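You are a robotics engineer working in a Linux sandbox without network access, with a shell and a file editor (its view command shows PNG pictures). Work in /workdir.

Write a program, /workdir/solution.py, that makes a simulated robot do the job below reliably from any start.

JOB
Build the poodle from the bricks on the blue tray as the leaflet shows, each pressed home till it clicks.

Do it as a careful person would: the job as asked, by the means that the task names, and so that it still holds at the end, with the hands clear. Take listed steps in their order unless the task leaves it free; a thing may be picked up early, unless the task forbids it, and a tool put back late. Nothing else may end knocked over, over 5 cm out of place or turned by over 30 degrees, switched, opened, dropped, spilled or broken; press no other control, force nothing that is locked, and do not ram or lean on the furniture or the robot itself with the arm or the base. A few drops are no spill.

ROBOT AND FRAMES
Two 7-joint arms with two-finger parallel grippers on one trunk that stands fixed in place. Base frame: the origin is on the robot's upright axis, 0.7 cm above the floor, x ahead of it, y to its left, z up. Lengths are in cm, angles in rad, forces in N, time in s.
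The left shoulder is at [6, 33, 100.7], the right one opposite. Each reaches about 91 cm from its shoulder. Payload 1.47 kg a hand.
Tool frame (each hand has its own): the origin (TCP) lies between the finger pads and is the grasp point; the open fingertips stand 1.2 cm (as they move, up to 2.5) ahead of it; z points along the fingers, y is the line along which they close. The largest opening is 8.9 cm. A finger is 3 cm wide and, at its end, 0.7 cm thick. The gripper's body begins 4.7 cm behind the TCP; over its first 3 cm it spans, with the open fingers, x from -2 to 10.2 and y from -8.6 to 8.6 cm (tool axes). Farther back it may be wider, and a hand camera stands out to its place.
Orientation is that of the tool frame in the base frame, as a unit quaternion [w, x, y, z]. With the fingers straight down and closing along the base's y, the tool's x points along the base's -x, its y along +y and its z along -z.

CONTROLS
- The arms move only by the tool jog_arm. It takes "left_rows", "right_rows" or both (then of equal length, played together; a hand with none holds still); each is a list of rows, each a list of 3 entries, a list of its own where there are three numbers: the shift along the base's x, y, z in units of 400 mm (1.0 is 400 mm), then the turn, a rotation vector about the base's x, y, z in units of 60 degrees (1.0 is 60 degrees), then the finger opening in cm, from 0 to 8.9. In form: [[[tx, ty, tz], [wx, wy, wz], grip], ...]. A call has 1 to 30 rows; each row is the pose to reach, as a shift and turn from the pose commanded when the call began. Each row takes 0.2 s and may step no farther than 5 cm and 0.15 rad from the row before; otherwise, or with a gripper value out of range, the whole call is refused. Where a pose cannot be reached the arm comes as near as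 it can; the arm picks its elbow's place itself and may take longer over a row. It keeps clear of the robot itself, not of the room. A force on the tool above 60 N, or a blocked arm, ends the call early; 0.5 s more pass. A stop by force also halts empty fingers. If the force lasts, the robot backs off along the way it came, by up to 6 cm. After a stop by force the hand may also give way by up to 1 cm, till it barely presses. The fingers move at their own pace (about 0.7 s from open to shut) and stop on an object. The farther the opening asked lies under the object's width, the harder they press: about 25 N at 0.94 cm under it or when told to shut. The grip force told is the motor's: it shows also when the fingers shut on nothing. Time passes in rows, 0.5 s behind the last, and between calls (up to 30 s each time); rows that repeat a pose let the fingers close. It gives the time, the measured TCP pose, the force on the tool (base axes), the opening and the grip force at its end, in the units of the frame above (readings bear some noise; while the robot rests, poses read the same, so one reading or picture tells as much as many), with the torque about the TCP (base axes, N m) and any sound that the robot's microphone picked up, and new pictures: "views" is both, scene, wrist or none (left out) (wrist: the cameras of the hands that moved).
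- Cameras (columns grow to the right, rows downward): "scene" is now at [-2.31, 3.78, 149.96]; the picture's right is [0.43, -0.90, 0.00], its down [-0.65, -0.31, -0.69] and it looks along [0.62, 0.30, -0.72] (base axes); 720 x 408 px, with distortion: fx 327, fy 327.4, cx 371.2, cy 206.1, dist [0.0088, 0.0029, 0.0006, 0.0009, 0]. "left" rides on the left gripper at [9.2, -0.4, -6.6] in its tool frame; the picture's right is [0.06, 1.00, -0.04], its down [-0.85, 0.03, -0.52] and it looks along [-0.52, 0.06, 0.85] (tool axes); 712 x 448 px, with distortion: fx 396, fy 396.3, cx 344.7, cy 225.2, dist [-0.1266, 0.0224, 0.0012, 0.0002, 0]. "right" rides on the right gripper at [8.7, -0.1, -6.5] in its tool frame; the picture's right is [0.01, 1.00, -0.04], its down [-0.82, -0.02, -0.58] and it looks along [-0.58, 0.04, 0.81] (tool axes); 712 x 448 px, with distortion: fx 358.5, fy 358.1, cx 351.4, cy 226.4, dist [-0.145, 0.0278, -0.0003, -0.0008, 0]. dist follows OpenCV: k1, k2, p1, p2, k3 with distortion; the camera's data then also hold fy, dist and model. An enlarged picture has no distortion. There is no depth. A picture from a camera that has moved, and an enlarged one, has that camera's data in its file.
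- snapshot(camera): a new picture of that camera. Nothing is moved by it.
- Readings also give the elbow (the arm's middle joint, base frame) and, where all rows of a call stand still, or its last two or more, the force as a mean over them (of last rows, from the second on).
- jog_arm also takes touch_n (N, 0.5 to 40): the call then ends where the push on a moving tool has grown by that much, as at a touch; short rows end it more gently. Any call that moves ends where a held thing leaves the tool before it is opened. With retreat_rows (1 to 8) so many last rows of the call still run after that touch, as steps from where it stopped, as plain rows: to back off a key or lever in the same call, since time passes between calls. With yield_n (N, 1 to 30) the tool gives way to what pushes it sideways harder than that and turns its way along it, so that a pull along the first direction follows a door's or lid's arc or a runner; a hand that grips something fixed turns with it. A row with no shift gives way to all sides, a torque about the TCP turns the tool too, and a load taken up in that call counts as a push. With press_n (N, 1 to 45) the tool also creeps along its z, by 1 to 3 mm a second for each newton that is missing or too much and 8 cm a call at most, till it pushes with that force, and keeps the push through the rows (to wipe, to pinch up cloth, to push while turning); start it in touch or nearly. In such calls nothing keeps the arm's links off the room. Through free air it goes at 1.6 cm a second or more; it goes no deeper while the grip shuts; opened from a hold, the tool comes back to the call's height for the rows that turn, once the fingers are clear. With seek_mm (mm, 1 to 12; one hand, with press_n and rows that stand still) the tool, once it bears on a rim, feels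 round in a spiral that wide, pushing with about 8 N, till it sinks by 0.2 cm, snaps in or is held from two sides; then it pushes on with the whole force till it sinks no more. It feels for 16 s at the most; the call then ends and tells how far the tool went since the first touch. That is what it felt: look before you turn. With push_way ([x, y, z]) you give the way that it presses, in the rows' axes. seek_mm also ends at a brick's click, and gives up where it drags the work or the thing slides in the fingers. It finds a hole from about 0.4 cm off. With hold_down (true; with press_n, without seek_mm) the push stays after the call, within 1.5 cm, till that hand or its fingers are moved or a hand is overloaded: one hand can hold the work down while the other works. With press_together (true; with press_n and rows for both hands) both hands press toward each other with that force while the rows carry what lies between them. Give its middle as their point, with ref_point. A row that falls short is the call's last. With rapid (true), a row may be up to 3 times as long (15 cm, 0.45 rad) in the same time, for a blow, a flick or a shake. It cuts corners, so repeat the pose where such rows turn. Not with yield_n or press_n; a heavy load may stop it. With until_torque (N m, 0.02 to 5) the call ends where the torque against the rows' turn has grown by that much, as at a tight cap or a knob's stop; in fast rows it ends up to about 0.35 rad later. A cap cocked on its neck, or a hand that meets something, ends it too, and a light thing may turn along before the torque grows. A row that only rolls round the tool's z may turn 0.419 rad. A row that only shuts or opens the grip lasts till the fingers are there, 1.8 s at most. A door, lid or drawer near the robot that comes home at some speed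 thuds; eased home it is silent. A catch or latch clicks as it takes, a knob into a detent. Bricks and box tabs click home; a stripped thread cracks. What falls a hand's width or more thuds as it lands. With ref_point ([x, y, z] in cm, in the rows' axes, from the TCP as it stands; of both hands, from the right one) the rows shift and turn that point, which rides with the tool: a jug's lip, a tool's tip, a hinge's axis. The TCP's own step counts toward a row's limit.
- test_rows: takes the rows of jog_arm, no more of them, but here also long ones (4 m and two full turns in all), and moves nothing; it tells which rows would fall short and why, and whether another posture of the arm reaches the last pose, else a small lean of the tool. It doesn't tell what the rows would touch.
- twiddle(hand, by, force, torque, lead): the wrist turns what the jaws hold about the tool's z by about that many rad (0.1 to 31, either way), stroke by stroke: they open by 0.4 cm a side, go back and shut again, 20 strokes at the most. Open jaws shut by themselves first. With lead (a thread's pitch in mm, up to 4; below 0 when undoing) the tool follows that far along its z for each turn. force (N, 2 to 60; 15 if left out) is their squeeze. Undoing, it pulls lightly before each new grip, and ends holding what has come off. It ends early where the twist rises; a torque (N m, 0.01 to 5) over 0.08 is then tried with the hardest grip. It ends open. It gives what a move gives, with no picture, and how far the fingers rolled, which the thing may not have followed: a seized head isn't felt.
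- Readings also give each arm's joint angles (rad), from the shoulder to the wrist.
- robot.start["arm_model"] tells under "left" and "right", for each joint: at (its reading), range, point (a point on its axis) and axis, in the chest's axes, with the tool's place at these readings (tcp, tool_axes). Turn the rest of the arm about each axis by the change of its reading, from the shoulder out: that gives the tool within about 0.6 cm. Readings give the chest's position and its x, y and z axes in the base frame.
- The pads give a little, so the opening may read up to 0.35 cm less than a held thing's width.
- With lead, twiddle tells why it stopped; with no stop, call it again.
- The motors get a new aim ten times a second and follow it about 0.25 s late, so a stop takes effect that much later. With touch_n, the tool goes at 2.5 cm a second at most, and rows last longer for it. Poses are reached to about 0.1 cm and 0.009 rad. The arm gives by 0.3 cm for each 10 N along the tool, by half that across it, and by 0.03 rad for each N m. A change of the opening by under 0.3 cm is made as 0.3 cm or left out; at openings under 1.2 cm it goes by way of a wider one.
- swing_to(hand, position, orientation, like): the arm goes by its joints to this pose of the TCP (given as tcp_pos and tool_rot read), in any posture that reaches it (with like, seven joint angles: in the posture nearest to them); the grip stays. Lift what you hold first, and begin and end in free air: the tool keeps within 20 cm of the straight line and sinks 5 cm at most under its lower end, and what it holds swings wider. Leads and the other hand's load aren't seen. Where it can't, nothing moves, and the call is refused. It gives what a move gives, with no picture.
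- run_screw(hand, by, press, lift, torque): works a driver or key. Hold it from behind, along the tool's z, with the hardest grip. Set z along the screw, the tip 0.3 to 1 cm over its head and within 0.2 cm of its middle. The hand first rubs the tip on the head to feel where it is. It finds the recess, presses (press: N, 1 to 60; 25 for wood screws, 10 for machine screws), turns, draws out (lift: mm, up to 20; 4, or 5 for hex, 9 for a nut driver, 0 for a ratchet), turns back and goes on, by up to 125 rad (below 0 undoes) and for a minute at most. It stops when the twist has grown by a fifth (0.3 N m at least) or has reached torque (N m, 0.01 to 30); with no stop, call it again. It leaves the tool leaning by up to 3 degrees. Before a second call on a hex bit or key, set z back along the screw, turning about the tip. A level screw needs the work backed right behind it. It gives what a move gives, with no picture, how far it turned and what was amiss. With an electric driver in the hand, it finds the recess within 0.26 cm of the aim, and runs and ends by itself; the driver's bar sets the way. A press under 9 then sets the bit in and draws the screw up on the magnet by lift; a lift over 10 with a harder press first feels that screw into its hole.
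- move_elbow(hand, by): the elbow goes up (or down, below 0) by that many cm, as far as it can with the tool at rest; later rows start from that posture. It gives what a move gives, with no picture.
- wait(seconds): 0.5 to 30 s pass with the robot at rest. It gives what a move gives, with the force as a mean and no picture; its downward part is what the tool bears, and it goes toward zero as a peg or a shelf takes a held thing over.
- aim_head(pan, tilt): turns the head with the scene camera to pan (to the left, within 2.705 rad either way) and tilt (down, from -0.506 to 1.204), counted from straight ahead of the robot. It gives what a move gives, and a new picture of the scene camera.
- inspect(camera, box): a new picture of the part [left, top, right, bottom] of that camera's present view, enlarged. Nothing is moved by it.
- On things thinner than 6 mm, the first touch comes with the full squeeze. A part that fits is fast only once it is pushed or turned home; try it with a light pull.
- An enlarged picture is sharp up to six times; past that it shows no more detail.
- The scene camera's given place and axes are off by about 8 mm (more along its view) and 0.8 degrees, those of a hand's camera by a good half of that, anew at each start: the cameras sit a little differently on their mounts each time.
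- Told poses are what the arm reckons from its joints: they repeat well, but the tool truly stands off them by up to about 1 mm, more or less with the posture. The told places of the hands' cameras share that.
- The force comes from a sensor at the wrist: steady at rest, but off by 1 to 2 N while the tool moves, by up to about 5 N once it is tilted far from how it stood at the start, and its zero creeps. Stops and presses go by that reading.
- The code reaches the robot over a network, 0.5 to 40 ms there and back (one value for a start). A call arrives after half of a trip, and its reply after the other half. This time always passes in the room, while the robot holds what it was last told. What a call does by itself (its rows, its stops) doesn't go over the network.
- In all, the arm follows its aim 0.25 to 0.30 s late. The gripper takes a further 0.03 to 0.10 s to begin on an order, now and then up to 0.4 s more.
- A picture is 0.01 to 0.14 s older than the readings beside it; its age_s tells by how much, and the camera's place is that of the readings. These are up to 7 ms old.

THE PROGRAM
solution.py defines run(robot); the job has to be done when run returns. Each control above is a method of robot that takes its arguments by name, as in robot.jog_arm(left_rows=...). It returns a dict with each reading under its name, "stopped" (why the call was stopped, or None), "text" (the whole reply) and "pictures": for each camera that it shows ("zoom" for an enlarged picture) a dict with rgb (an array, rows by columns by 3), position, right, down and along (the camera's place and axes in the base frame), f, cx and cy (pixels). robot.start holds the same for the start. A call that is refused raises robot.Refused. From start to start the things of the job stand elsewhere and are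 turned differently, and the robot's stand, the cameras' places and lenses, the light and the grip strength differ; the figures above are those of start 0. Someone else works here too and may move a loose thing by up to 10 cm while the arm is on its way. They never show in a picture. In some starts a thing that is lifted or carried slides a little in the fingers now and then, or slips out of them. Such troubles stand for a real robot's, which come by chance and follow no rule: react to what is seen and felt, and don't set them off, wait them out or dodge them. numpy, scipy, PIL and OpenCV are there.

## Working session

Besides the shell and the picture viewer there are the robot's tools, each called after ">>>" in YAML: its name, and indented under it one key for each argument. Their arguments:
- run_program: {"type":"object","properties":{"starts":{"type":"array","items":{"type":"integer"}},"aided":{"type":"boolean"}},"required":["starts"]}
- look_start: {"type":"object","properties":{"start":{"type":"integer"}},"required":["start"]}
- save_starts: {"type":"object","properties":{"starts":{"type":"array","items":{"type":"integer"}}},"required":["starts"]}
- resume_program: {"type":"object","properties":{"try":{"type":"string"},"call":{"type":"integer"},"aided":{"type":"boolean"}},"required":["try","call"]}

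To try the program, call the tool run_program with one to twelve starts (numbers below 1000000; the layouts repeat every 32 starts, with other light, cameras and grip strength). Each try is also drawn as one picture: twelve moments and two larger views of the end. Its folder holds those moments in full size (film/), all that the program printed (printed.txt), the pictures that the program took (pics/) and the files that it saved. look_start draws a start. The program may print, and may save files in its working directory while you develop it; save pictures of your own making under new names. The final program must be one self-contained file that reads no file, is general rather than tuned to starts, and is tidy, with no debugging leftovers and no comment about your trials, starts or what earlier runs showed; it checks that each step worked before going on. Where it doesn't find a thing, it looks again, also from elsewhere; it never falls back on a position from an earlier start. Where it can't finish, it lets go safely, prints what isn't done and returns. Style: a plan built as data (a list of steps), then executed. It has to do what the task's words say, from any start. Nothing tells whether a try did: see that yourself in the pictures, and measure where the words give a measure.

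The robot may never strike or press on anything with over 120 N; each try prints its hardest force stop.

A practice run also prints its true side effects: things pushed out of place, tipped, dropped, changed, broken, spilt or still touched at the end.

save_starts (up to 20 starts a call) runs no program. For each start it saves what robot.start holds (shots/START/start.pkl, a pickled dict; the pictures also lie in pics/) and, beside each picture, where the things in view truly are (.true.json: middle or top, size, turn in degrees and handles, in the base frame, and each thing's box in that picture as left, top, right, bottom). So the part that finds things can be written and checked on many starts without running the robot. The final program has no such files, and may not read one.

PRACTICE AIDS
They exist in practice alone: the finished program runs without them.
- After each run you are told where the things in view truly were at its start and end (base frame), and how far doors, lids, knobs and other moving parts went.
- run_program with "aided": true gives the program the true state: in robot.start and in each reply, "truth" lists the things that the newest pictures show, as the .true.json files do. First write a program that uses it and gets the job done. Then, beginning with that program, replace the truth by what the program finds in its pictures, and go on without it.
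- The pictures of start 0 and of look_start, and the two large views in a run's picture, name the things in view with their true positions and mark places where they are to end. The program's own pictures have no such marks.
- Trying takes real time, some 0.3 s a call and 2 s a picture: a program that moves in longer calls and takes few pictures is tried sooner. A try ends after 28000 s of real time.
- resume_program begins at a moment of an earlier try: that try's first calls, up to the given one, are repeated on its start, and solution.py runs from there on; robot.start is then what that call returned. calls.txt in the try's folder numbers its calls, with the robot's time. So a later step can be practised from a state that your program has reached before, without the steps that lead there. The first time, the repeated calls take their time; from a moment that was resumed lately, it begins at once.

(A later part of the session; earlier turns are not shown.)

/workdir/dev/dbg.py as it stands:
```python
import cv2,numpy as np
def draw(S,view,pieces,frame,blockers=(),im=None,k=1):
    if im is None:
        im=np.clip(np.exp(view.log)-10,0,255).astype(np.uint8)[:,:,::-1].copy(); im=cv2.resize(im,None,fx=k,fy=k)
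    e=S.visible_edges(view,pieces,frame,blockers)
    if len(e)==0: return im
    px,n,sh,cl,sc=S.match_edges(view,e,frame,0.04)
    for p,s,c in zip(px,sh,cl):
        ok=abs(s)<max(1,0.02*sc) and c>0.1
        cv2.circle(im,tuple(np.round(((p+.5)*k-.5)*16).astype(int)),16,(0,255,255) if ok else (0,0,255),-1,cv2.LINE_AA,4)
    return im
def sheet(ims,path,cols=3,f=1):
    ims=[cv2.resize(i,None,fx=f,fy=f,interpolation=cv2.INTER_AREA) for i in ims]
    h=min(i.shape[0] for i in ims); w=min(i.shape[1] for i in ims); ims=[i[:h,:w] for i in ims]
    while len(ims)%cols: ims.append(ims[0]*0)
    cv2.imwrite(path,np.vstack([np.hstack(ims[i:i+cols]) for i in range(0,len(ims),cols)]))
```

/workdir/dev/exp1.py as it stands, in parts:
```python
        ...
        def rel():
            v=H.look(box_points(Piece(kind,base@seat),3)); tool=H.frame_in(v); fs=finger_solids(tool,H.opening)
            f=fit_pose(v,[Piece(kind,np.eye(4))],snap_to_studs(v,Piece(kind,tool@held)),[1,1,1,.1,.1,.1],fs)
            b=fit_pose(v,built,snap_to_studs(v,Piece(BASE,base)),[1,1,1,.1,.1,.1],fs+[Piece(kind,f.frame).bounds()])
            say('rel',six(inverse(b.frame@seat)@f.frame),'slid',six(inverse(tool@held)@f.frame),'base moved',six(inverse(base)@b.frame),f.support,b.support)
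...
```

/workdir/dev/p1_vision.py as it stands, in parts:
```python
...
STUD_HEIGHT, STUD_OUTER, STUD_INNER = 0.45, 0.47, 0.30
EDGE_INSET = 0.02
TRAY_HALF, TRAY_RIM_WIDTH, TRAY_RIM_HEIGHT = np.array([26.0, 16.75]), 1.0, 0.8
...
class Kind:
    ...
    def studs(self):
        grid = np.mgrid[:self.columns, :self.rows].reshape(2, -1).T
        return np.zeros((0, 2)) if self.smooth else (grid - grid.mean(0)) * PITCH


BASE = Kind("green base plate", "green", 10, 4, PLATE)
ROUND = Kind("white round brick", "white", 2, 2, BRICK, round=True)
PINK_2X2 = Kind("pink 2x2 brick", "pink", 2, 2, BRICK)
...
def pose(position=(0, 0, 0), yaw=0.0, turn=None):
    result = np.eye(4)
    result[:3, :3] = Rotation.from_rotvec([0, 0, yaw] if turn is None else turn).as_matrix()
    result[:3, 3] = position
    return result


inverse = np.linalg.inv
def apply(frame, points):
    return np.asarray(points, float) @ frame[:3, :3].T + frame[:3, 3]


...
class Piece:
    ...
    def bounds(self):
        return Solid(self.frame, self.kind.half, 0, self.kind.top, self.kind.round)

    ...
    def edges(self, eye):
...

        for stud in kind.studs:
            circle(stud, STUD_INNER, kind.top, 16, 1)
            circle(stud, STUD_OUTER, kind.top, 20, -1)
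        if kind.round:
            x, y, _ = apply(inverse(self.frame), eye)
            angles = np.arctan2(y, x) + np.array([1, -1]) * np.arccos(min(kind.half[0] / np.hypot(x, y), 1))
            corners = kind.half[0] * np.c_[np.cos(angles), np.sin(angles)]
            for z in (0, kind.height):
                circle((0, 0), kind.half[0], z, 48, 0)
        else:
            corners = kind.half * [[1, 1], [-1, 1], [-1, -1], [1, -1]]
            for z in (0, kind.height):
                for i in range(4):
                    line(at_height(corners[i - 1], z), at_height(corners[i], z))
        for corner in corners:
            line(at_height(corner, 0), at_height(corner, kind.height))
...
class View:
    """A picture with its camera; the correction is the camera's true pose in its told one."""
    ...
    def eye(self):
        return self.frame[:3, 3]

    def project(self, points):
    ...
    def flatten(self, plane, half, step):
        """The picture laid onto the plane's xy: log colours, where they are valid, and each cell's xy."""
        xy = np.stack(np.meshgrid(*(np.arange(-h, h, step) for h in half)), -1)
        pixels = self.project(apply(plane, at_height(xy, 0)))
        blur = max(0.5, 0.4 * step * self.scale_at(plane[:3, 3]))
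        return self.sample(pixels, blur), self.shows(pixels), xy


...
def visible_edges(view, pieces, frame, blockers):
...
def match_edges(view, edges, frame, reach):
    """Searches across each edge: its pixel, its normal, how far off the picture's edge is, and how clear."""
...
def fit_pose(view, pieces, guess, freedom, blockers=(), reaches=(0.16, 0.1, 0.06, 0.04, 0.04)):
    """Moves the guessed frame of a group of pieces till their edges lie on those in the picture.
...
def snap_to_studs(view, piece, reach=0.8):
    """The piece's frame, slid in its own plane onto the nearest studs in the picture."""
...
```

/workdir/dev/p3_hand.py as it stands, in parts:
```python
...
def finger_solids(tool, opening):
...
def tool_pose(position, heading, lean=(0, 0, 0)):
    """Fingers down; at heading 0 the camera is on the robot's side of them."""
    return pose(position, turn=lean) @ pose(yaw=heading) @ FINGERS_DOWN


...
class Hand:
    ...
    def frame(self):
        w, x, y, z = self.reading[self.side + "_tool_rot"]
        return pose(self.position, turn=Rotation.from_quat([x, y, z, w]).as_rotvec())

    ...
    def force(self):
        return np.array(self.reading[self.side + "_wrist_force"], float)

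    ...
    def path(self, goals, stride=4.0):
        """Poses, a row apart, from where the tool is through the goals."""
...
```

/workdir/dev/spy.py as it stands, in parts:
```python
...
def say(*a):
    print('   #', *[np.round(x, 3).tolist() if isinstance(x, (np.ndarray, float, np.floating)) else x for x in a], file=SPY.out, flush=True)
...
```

```bash
cd /workdir; grep -v inspect runs/007_start0/trace.txt | sed 's/the force on the tool changed.*//' | cut -c1-420 | head -62
```

```text
0 0.0  start   p [29.86, 35.39, 119.66] F [0.0, 0.0, 0.0] w 8.88 
1 None  test_rows  d=[20.0, -20.0, -24.0] g=5.0 ['left hand would fall short: row 1, 2 (row 1: joint 7 at its end (1 is at the shoulder); short by 6.9 cm and 0.0 rad; another posture of the arm reaches the last pose)']
   # {'stopped': None, 'text': 'left hand would fall short: row 1, 2 (row 1: joint 7 at its end (1 is at the shoulder); short by 6.9 cm and 0.0 rad; another posture of the arm reaches the last pose)', 'left hand would fall short': 'row 1, 2 (row 1: joint 7 at its end (1 is at the shoulder); short by 6.9 cm and 0.0 rad; another posture of the arm reaches the last pose)', 'truth': [{'name': 'white round brick', 'centre
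2 4.8    d=[19.04, -26.59, -26.76] g=4.6 p [48.87, 8.73, 92.88] F [0.1, 0.1, 0.1] w 4.59 
3 6.2    d=[0.0, 0.0, 0.0] g=0.0 p [48.87, 8.75, 92.88] F [0.2, 0.0, 0.1] w 3.16 
4 9.2    d=[-4.29, 21.83, 4.86] g=0.0 p [44.58, 30.65, 97.73] F [0.1, 0.1, 0.1] w 3.16 
   # held [0.034, 0.222, -3.433, -0.041, -0.693, -0.042] 0.841 base [45.117, 25.768, 89.548, -0.416, -0.239, -85.379] 0.907
   # rel [-0.086, 0.055, 4.135, -0.237, 0.314, 0.409]
6 10.5    d=[-0.06, -0.09, -3.24] g=0.0 p [44.56, 30.5, 94.51] F [0.2, 0.2, 0.0] w 3.16 
   # held [0.047, 0.223, -3.441, -0.182, -0.749, -0.162] 0.885 base [45.133, 25.792, 89.545, -0.303, -0.388, -85.321] 0.84
   # rel [0.09, 0.039, 0.9, -0.351, -0.188, -0.299]
8 11.9    d=[-0.06, 0.09, -0.22] g=0.0 p [44.52, 30.62, 94.28] F [0.3, 0.0, -0.1] w 3.16 
   # held [0.054, 0.229, -3.45, -0.09, -0.712, -0.082] 0.884 base [45.136, 25.776, 89.548, -0.31, -0.38, -85.336] 0.854
   # rel [-0.004, 0.007, 0.681, -0.272, -0.166, 0.312]
10 13.2    d=[-0.01, -0.03, 0.02] g=0.0 p [44.52, 30.62, 94.29] F [0.1, 0.1, -0.2] w 3.16 
11 15.9   {'touch_n': 3} d=[-0.01, -0.04, -0.99] g=0.0 p [44.48, 30.57, 93.85] F [0.2, 0.3, 0.2] w 3.16 ["stopped in row 11 (left hand): 
   # rel [0.091, 0.005, 0.287, -0.209, -0.638, 0.099] slid [0.004, -0.012, 0.011, -0.188, -0.576, -0.062] base moved [-0.113, -0.064, -0.01, -0.046, 0.007, -0.108] 0.855 0.834
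13 17.7   {'press_n': 5} d=[0.0, 0.0, 0.0] g=0.0 p [44.53, 30.57, 93.86] F [-1.6, 0.3, 5.7] w 3.16 
14 19.2   {'press_n': 10} d=[0.0, 0.0, 0.0] g=0.0 p [44.57, 30.57, 93.82] F [-2.1, -0.6, 10.8] w 3.16 
15 20.8   {'press_n': 15} d=[0.0, 0.0, 0.0] g=0.0 p [44.65, 30.6, 93.54] F [-4.3, -0.2, 16.0] w 3.16 ['heard: click']
   # {'stopped': None, 't': 20.8, "left joints allow a turn about the tool's z of": [4.712, -2.094], 'head pan, tilt': [0.447, 0.808], 'heard': 'click', 'pictures': {}}
   # rel [0.103, 0.018, -0.056, 0.301, -0.565, 0.211] slid [0.016, -0.003, 0.001, 0.072, -0.57, 0.021] base moved [-0.098, 0.111, 0.013, -0.079, 0.012, -0.116] 0.866 0.832
17 22.3    d=[0.0, 0.0, 0.0] g=4.6 p [44.65, 30.6, 93.54] F [0.3, 0.1, 0.1] w 4.64 
   # rel [0.098, 0.004, -0.052, 0.114, -0.549, -0.067] slid [0.006, 0.005, 0.015, -0.177, -0.51, -0.252] base moved [-0.099, 0.122, 0.014, -0.174, 0.034, -0.124] 0.877 0.803
19 25.3    d=[-2.85, -22.6, -0.64] g=4.6 p [41.65, 7.98, 92.18] F [1.0, 0.0, 0.3] w 4.64 
20 26.7    d=[0.0, 0.0, 0.0] g=0.0 p [41.63, 7.96, 92.17] F [-0.4, 1.1, 3.1] w 3.16 
21 29.5    d=[3.63, 16.23, 5.43] g=0.0 p [45.24, 24.22, 97.55] F [0.2, 0.2, -0.1] w 3.16 
   # held [0.132, 0.23, -2.693, 0.242, -1.009, 0.246] 0.86 base [45.274, 25.904, 89.561, -0.085, -0.221, -85.369] 0.904
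   # rel [0.196, 0.062, 4.63, -0.176, -0.776, 0.495]
23 30.8    d=[-0.07, 0.17, -3.75] g=0.0 p [45.18, 24.4, 93.82] F [0.3, 0.1, 0.0] w 3.16 
   # held [0.135, 0.232, -2.699, 0.203, -0.917, 0.186] 0.91 base [45.289, 25.884, 89.533, -0.169, -0.682, -85.196] 0.853
   # rel [-0.027, 0.003, 0.928, -0.24, 0.643, -0.304]
25 32.1    d=[-0.01, 0.0, -0.23] g=0.0 p [45.18, 24.42, 93.57] F [0.2, 0.1, -0.1] w 3.16 
   # held [0.134, 0.233, -2.699, 0.197, -0.886, 0.066] 0.894 base [45.302, 25.895, 89.518, -0.201, -0.577, -85.296] 0.804
   # rel [-0.022, -0.018, 0.708, -0.433, -0.033, -0.335]
27 33.5    d=[0.0, -0.01, 0.0] g=0.0 p [45.17, 24.42, 93.57] F [0.3, 0.0, -0.1] w 3.16 
28 35.7   {'touch_n': 3} d=[0.02, -0.02, -1.0] g=0.0 p [45.23, 24.35, 93.24] F [0.1, 0.2, 0.1] w 3.16 ["stopped in row 9 (left hand): 
   # rel [-0.002, 0.015, 0.356, -0.049, 0.076, 0.208] slid [0.004, -0.003, -0.005, -0.046, -0.011, -0.02] base moved [0.081, 0.024, -0.005, -0.005, 0.044, -0.061] 0.889 0.785
30 38.2   {'press_n': 10, 'yield_n': 1.5} d=[0.0, 0.0, 0.0] g=0.0 p [45.28, 24.36, 93.22] F [-0.3, 0.6, 10.8] w 3.16 
31 40.6   {'press_n': 20, 'yield_n': 1.5} d=[0.0, 0.0, 0.0] g=0.0 p [45.28, 24.36, 93.22] F [-0.5, -0.2, 20.7] w 3.16 
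32 42.9   {'press_n': 30, 'yield_n': 1.5} d=[0.0, 0.0, 0.0] g=0.0 p [45.29, 24.36, 93.21] F [0.7, 0.0, 29.2] w 3.16 
33 45.3   {'press_n': 40, 'yield_n': 1.5} d=[0.0, 0.0, 0.0] g=0.0 p [45.37, 24.36, 93.21] F [-0.3, 1.5, 41.8] w 3.16 
   # {'stopped': None, 't': 45.3, "left joints allow a turn about the tool's z of": [4.887, -1.92], 'head pan, tilt': [0.447, 0.808], 'pictures': {}}
   # rel [0.017, 0.091, 0.327, 0.306, -0.907, 0.313] slid [-0.0, -0.004, 0.005, 0.096, -0.319, 0.216] base moved [0.062, 0.052, 0.008, -0.21, 0.086, -0.066] 0.884 0.742
35 47.0    d=[0.0, 0.0, 0.0] g=4.6 p [45.39, 24.36, 93.13] F [0.2, 0.0, 0.0] w 4.64 
   # rel [-0.106, 0.386, 0.272, -6.78, -8.065, 1.178] slid [-0.107, -0.022, 0.032, -7.223, -7.41, 0.24] base moved [0.082, -0.183, 0.008, -0.379, 0.115, -0.983] 0.579 0.767
37 50.6    d=[10.01, -11.96, -0.23] g=4.6 p [54.62, 12.21, 91.83] F [-3.5, 0.6, 24.7] w 5.0 
38 51.8    d=[0.0, 0.0, 0.0] g=0.0 p [54.89, 11.98, 92.09] F [2.8, -2.7, 22.7] w 3.16 
39 54.9    d=[-9.99, 18.72, 7.34] g=0.0 p [44.38, 31.28, 97.95] F [0.3, -0.1, 0.0] w 3.16 
   # held [-0.511, 0.255, -2.68, 0.664, -0.901, 0.067] 0.804 base [44.727, 26.267, 89.589, -0.284, -0.744, -86.592] 0.678
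   # rel [-0.656, 0.159, 3.16, -1.338, -0.202, 1.792]
41 56.3    d=[-0.16, -0.72, -2.28] g=0.0 p [44.16, 30.51, 95.62] F [0.3, -0.1, 0.0] w 3.16 
   # held [-0.528, 0.26, -2.668, 0.789, -0.823, 0.057] 0.771 base [44.697, 26.295, 89.57, -0.268, -0.262, -86.76] 0.68
   # rel [0.036, -0.062, 0.845, 0.455, -0.352, 0.11]
43 57.6    d=[0.07, 0.03, -0.15] g=0.0 p [44.28, 30.55, 95.54] F [0.2, -0.2, -0.1] w 3.16 
   # held [-0.541, 0.219, -2.66, -0.045, -0.783, -0.71] 0.776 base [44.731, 26.249, 89.553, -0.219, -0.385, -86.723] 0.66
   # rel [-0.023, 0.002, 0.799, -1.144, -0.0, -1.186]
45 58.9    d=[-0.02, -0.06, -0.1] g=0.0 p [44.28, 30.47, 95.38] F [0.2, 0.0, -0.1] w 3.16 
46 61.5   {'touch_n': 3} d=[-0.01, 0.01, -0.94] g=0.0 p [44.27, 30.49, 95.04] F [0.2, 0.0, 0.0] w 3.16 ["stopped in row 10 (left hand): 
   # rel [0.06, -0.016, 0.319, -0.007, 0.011, -0.193] slid [0.006, -0.016, -0.006, -0.192, -0.012, 0.101] base moved [-0.061, 0.049, -0.015, -0.001, -0.039, 0.378] 0.757 0.597
48 78.8   {'press_n': 40, 'seek_mm': 2} d=[0.0, 0.0, 0.0] g=0.0 p [44.46, 30.66, 94.9] F [-1.8, 0.7, 7.7] w 3.16 ['the left tool went since the first touch: [0.12, 0.16, -0.13]']
   # {'stopped': None, 't': 78.8, "left joints allow a turn about the tool's z of": [4.712, -2.269], 'the left tool went since the first touch': [0.12, 0.16, -0.13], 'head pan, tilt': [0.447, 0.808], 'pictures': {}}
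```

```bash
cd /workdir
cat >> dev/dbg.py <<'E'
import pickle
def load(run):
    L=pickle.load(open(f'/workdir/runs/{run}/log.pkl','rb'))
    return {l['n']:l for l in L}
def pic(l):
    p=list(l['r']['pictures'].values())[0]
    return dict(p,rgb=cv2.imdecode(p['rgb'],1))
E
cat > dev/t2.py <<'E'
import sys,pickle,time; sys.path.insert(0,'dev')
import p1_vision as S; from p1_vision import *; from dbg import *
exec(open('dev/p3_hand.py').read())
np.set_printoptions(precision=3,suppress=True,linewidth=160)
L=pickle.load(open('runs/006_start0/log.pkl','rb')); M=load('007_start0')
cases=[]
for i,kind,p,yaw in [(2,BASE,(45,25.8,89.7),-85),(4,ROUND,(48.9,8.8,89.7),-25),(6,ROUND,None,5),(7,ROUND,None,5),(10,PINK_2X2,(55.4,12.4,89.7),-133),(12,PINK_2X2,None,5)]:
    cases.append((View(L[i]['pic']),kind,pose(p or L[i]['p']-[0,0,3.3],np.radians(yaw))))
for n in (5,7,16,18,22): cases.append((View(pic(M[n])),ROUND,pose(np.array(M[n-1]['r']['left_tcp_pos'])-[0,0,3.4 if n<20 else 2.7],np.radians(5))))
for v,kind,g in cases:
    P=[Piece(kind,np.eye(4))]
    f=fit_pose(v,P,snap_to_studs(v,Piece(kind,g)),[1,1,1,.2,.2,.2])
    e=visible_edges(v,P,f.frame,()); px,n,sh,cl,sc=match_edges(v,e,f.frame,0.04)
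    X=e[:,:3]; cen=kind.studs[np.argmin(np.linalg.norm(X[:,None,:2]-kind.studs,axis=2),1)]; rad=X[:,:2]-cen; rad/=np.linalg.norm(rad,axis=1,keepdims=True)
    def res(q):
        Y=X.copy(); b=e[:,6]==0
        Y[:,:2]+=rad*((e[:,6]==1)*q[6]+(e[:,6]==-1)*q[7])[:,None]
        Y[b,:2]*=1+q[8]/kind.half; Y[~b,2]+=q[9]; Y[b,2]-=q[10]*(1-X[b,2]/kind.height)
        return np.r_[(((v.project(apply(f.frame@pose(q[:3],turn=q[3:6]),Y))-px)*n).sum(1)-sh)*cl,q[6:]*3]
    r=least_squares(res,np.zeros(11),loss='cauchy',f_scale=0.4)
    print(kind.name,'%.0f'%sc,'dpos',f.frame[:3,:3]@r.x[:3],'rot',np.degrees(r.x[3:6]),'inner,outer,half,stud h,body h',r.x[6:],'mad',np.median(np.abs(r.fun)).round(2))
v=View(pic(M[18])); tool=tool_pose(M[17]['r']['left_tcp_pos'],np.radians(-85.3))@pose((0,.22,.2)); fs=finger_solids(tool,4.64)
P=[Piece(ROUND,np.eye(4))];f=fit_pose(v,P,snap_to_studs(v,Piece(ROUND,cases[-2][2])),[1,1,1,.2,.2,.2],fs)
B=[Piece(BASE,np.eye(4))];bl=fs+[Piece(ROUND,f.frame).bounds()];b=fit_pose(v,B,snap_to_studs(v,Piece(BASE,cases[0][2])),[1,1,1,.2,.2,.2],bl)
print(np.sqrt(np.diag(inverse(b.information))),inverse(b.frame)@f.frame)
im=draw(S,v,P,f.frame,fs,k=2); draw(S,v,B,b.frame,bl,im,k=2); cv2.imwrite('dev/b.png',im[:,250:1150])
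E
python3 dev/t2.py
```

```text
green base plate 30 dpos [-0.005 -0.001 -0.001] rot [-0.032 -0.013 -0.028] inner,outer,half,stud h,body h [-0.012 -0.006  0.014  0.     0.   ] mad 0.19
white round brick 77 dpos [0.024 0.056 0.065] rot [ 0.432 -0.014 -0.05 ] inner,outer,half,stud h,body h [-0.007 -0.007  0.    -0.012 -0.072] mad 0.19
white round brick 81 dpos [-0.016  0.077  0.061] rot [ 0.338  0.119 -0.047] inner,outer,half,stud h,body h [-0.011 -0.006  0.003 -0.013 -0.041] mad 0.23
white round brick 75 dpos [-0.03   0.084  0.069] rot [ 0.344  0.357 -0.153] inner,outer,half,stud h,body h [-0.012 -0.006  0.004 -0.015 -0.045] mad 0.23
pink 2x2 brick 77 dpos [0.047 0.045 0.082] rot [0.117 0.503 0.056] inner,outer,half,stud h,body h [-0.007 -0.009  0.    -0.036 -0.026] mad 0.2
pink 2x2 brick 81 dpos [0.011 0.063 0.065] rot [ 0.287 -0.298  0.26 ] inner,outer,half,stud h,body h [-0.009 -0.006  0.003 -0.028 -0.012] mad 0.31
white round brick 59 dpos [-0.016  0.053  0.04 ] rot [ 0.265  0.314 -0.253] inner,outer,half,stud h,body h [-0.009 -0.005  0.004 -0.005 -0.041] mad 0.29
white round brick 70 dpos [-0.014  0.083  0.067] rot [ 0.369  0.031 -0.08 ] inner,outer,half,stud h,body h [-0.011 -0.006  0.002 -0.013 -0.047] mad 0.23
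white round brick 54 dpos [-0.027  0.076  0.062] rot [ 0.363  0.322 -0.348] inner,outer,half,stud h,body h [-0.013 -0.005  0.004 -0.012 -0.047] mad 0.25
white round brick 54 dpos [-0.003  0.069  0.053] rot [ 0.341 -0.132  0.051] inner,outer,half,stud h,body h [-0.007 -0.006  0.003 -0.01  -0.05 ] mad 0.26
white round brick 62 dpos [-0.004  0.027  0.017] rot [ 0.153  0.047 -0.072] inner,outer,half,stud h,body h [-0.013 -0.003  0.002 -0.005 -0.019] mad 0.28
[0.007 0.002 0.005 0.001 0.001 0.   ] [[ 0.001 -1.    -0.01  -4.698]
 [ 1.     0.001 -0.002  0.006]
 [ 0.002 -0.01   1.     0.583]
 [ 0.     0.     0.     1.   ]]
```

View /workdir/dev/b.png

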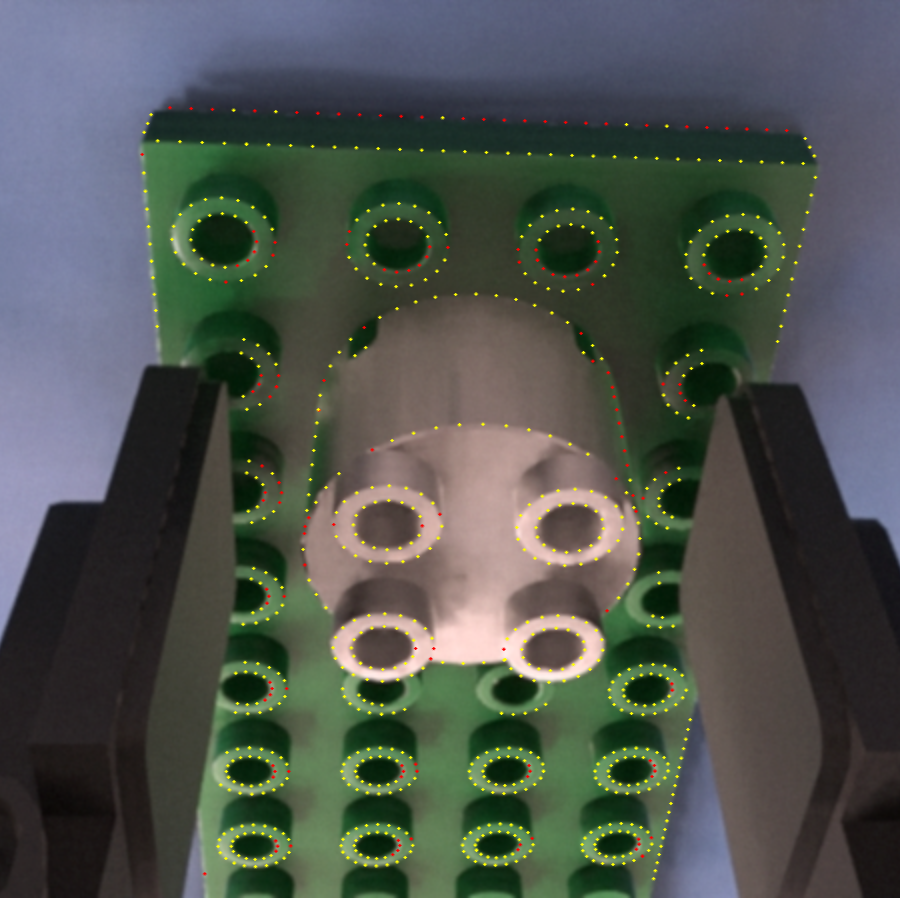

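```bash
cd /workdir; sed -i 's/^STUD_HEIGHT, STUD_OUTER, STUD_INNER = .*/STUD_HEIGHT, STUD_OUTER, STUD_INNER = 0.43, 0.464, 0.29/; s/^EDGE_INSET = 0.02/EDGE_INSET, BEVEL = 0.017, 0.03/; s/for z in (0, kind.height):/for z in (BEVEL, kind.height):/' dev/p1_vision.py; python3 dev/t2.py | cut -c1-170
cat > dev/t3.py <<'E'
import sys,pickle,json; sys.path.insert(0,'dev')
from p1_vision import *
from collections import defaultdict
np.set_printoptions(precision=2,suppress=True,linewidth=160)
D=defaultdict(list)
for i in range(20):
    s=pickle.load(open(f'shots/{i}/start.pkl','rb')); v=View(s['pictures']['left'])
    th=[t for t in json.load(open(f'shots/{i}/pics/000_left.true.json'))['things'] if ('brick' in t['name'] or 'building' in t['name'] or 'base' in t['name']) and 'leaflet' not in t['name']]
    c=np.mean([t['centre'] for t in th],0); c[2]=th[0]['foot_top_z'][0]
    f,ok,_=v.flatten(pose(c-[3,0,0]),(10,15),.3); tray=np.median(f[ok],0)
    D['tray abs'].append(tray); D['tray-median'].append(tray-np.median(v.log.reshape(-1,3),0))
    for t in th:
        f,ok,_=v.flatten(pose((*t['centre'][:2],t['foot_top_z'][1]-.2)),(.5,.5) if 'tile' in t['name'] else (1.1,1.1),.1)
        if ok.all(): D[t['name'].split()[0]].append(np.median(f[ok],0)-tray)
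for k,x in D.items():
    x=np.array(x); y=np.c_[x[:,0]-x[:,1],x[:,2]-x[:,1],x[:,2]-x[:,0],x.mean(1)]
    print(k,len(x),'R-G,B-G,B-R,L',y.min(0),np.percentile(y,10,0),np.median(y,0),np.percentile(y,90,0),y.max(0))
E
python3 dev/t3.py
```

```text
green base plate 30 dpos [ 0.    -0.003 -0.023] rot [-0.002 -0.03  -0.005] inner,outer,half,stud h,body h [-0.002 -0.001  0.012  0.019  0.   ] mad 0.18
white round brick 77 dpos [0.012 0.032 0.023] rot [0.307 0.017 0.002] inner,outer,half,stud h,body h [ 0.003 -0.001 -0.003  0.006 -0.041] mad 0.19
white round brick 81 dpos [-0.002  0.005 -0.002] rot [ 0.035  0.034 -0.001] inner,outer,half,stud h,body h [-0.001  0.     0.     0.006 -0.013] mad 0.26
white round brick 76 dpos [-0.002  0.01   0.002] rot [0.079 0.023 0.006] inner,outer,half,stud h,body h [-0.001  0.     0.002  0.003 -0.016] mad 0.26
pink 2x2 brick 77 dpos [0.012 0.017 0.029] rot [-0.055  0.198 -0.001] inner,outer,half,stud h,body h [ 0.004 -0.003 -0.002 -0.016  0.003] mad 0.19
pink 2x2 brick 81 dpos [ 0.003 -0.008  0.001] rot [ 0.021 -0.024  0.037] inner,outer,half,stud h,body h [ 0.002 -0.    -0.    -0.009  0.019] mad 0.27
white round brick 60 dpos [ 0.002 -0.013 -0.022] rot [-0.032 -0.008  0.018] inner,outer,half,stud h,body h [-0.     0.001  0.003  0.013 -0.013] mad 0.28
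white round brick 70 dpos [-0.002  0.011  0.001] rot [0.091 0.002 0.017] inner,outer,half,stud h,body h [-0.001  0.001  0.     0.005 -0.018] mad 0.22
white round brick 54 dpos [ 0.     0.002 -0.007] rot [ 0.067  0.002 -0.009] inner,outer,half,stud h,body h [-0.004  0.001  0.001  0.006 -0.017] mad 0.25
white round brick 54 dpos [-0.002  0.013  0.   ] rot [ 0.101  0.002 -0.002] inner,outer,half,stud h,body h [ 0.002  0.     0.     0.009 -0.024] mad 0.24
white round brick 63 dpos [ 0.006 -0.026 -0.028] rot [-0.11  -0.038  0.055] inner,outer,half,stud h,body h [-0.003  0.003 -0.002  0.013  0.008] mad 0.28
[0.007 0.002 0.005 0.001 0.001 0.   ] [[-0.001 -1.    -0.005 -4.749]
 [ 1.    -0.001 -0.005  0.014]
 [ 0.005 -0.005  1.     0.613]
 [ 0.     0.     0.     1.   ]]
tray abs 20 R-G,B-G,B-R,L [-0.24  0.1   0.21  4.02] [-0.22  0.13  0.23  4.31] [-0.17  0.18  0.36  4.48] [-0.09  0.22  0.43  4.63] [-0.09  0.27  0.44  4.68]
tray-median 20 R-G,B-G,B-R,L [-0.31  0.01  0.23 -0.66] [-0.28  0.17  0.39 -0.55] [-0.24  0.23  0.48 -0.38] [-0.2   0.27  0.53 -0.28] [-0.13  0.3   0.55 -0.12]
white 97 R-G,B-G,B-R,L [ 0.13 -0.34 -0.62 -0.38] [ 0.18 -0.31 -0.57  0.08] [ 0.23 -0.25 -0.48  0.22] [ 0.29 -0.21 -0.41  0.37] [ 0.3  -0.06 -0.27  0.73]
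pink 78 R-G,B-G,B-R,L [ 0.19 -0.27 -0.91 -0.98] [ 0.26 -0.2  -0.74 -0.46] [ 0.62 -0.04 -0.65 -0.04] [ 0.77  0.05 -0.48  0.13] [ 0.85  0.11 -0.4   0.41]
teal 20 R-G,B-G,B-R,L [-0.6  -0.41 -0.48 -0.97] [-0.52 -0.33 -0.15 -0.59] [-0.35 -0.24  0.12 -0.45] [-0.12 -0.15  0.29 -0.28] [ 0.25 -0.13  0.41 -0.2 ]
black 20 R-G,B-G,B-R,L [ 0.01 -0.28 -0.54 -0.87] [ 0.17 -0.27 -0.52 -0.81] [ 0.22 -0.24 -0.44 -0.64] [ 0.27 -0.18 -0.41 -0.54] [ 0.28 -0.03 -0.05 -0.37]
green 16 R-G,B-G,B-R,L [-0.47 -0.87 -0.51 -0.9 ] [-0.42 -0.72 -0.4  -0.78] [-0.35 -0.66 -0.3  -0.6 ] [-0.3  -0.53 -0.2  -0.53] [-0.29 -0.52 -0.16 -0.5 ]
```

```bash
cd /workdir
cat > dev/t4.py <<'E'
import sys,pickle,json; sys.path.insert(0,'dev')
from p1_vision import *; from dbg import *
ims=[]
for i in range(20):
    s=pickle.load(open(f'shots/{i}/start.pkl','rb')); v=View(s['pictures']['left'])
    th=[t for c in ('left','scene','right') for t in json.load(open(f'shots/{i}/pics/000_{c}.true.json'))['things'] if 'base' in t['name']]
    if not th: continue
    t=th[0]; T=pose((*t['centre'][:2],t['foot_top_z'][0]-.4),np.radians(t['yaw']))@pose((-29,8,0))
    f,ok,xy=v.flatten(T,(9,24),.125); im=np.clip((np.exp(f)-10)*1.4,0,255).astype(np.uint8)[::-1,:,::-1].copy()
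    for u in (-34,-32,-30,-28,-26): im[::6,int((u+38)*8)]=(0,0,255) if u==-30 else (0,255,255)
    ims.append(im)
sheet(ims,'dev/b.png',8)
E
python3 dev/t4.py
```

```text
(no output)
```

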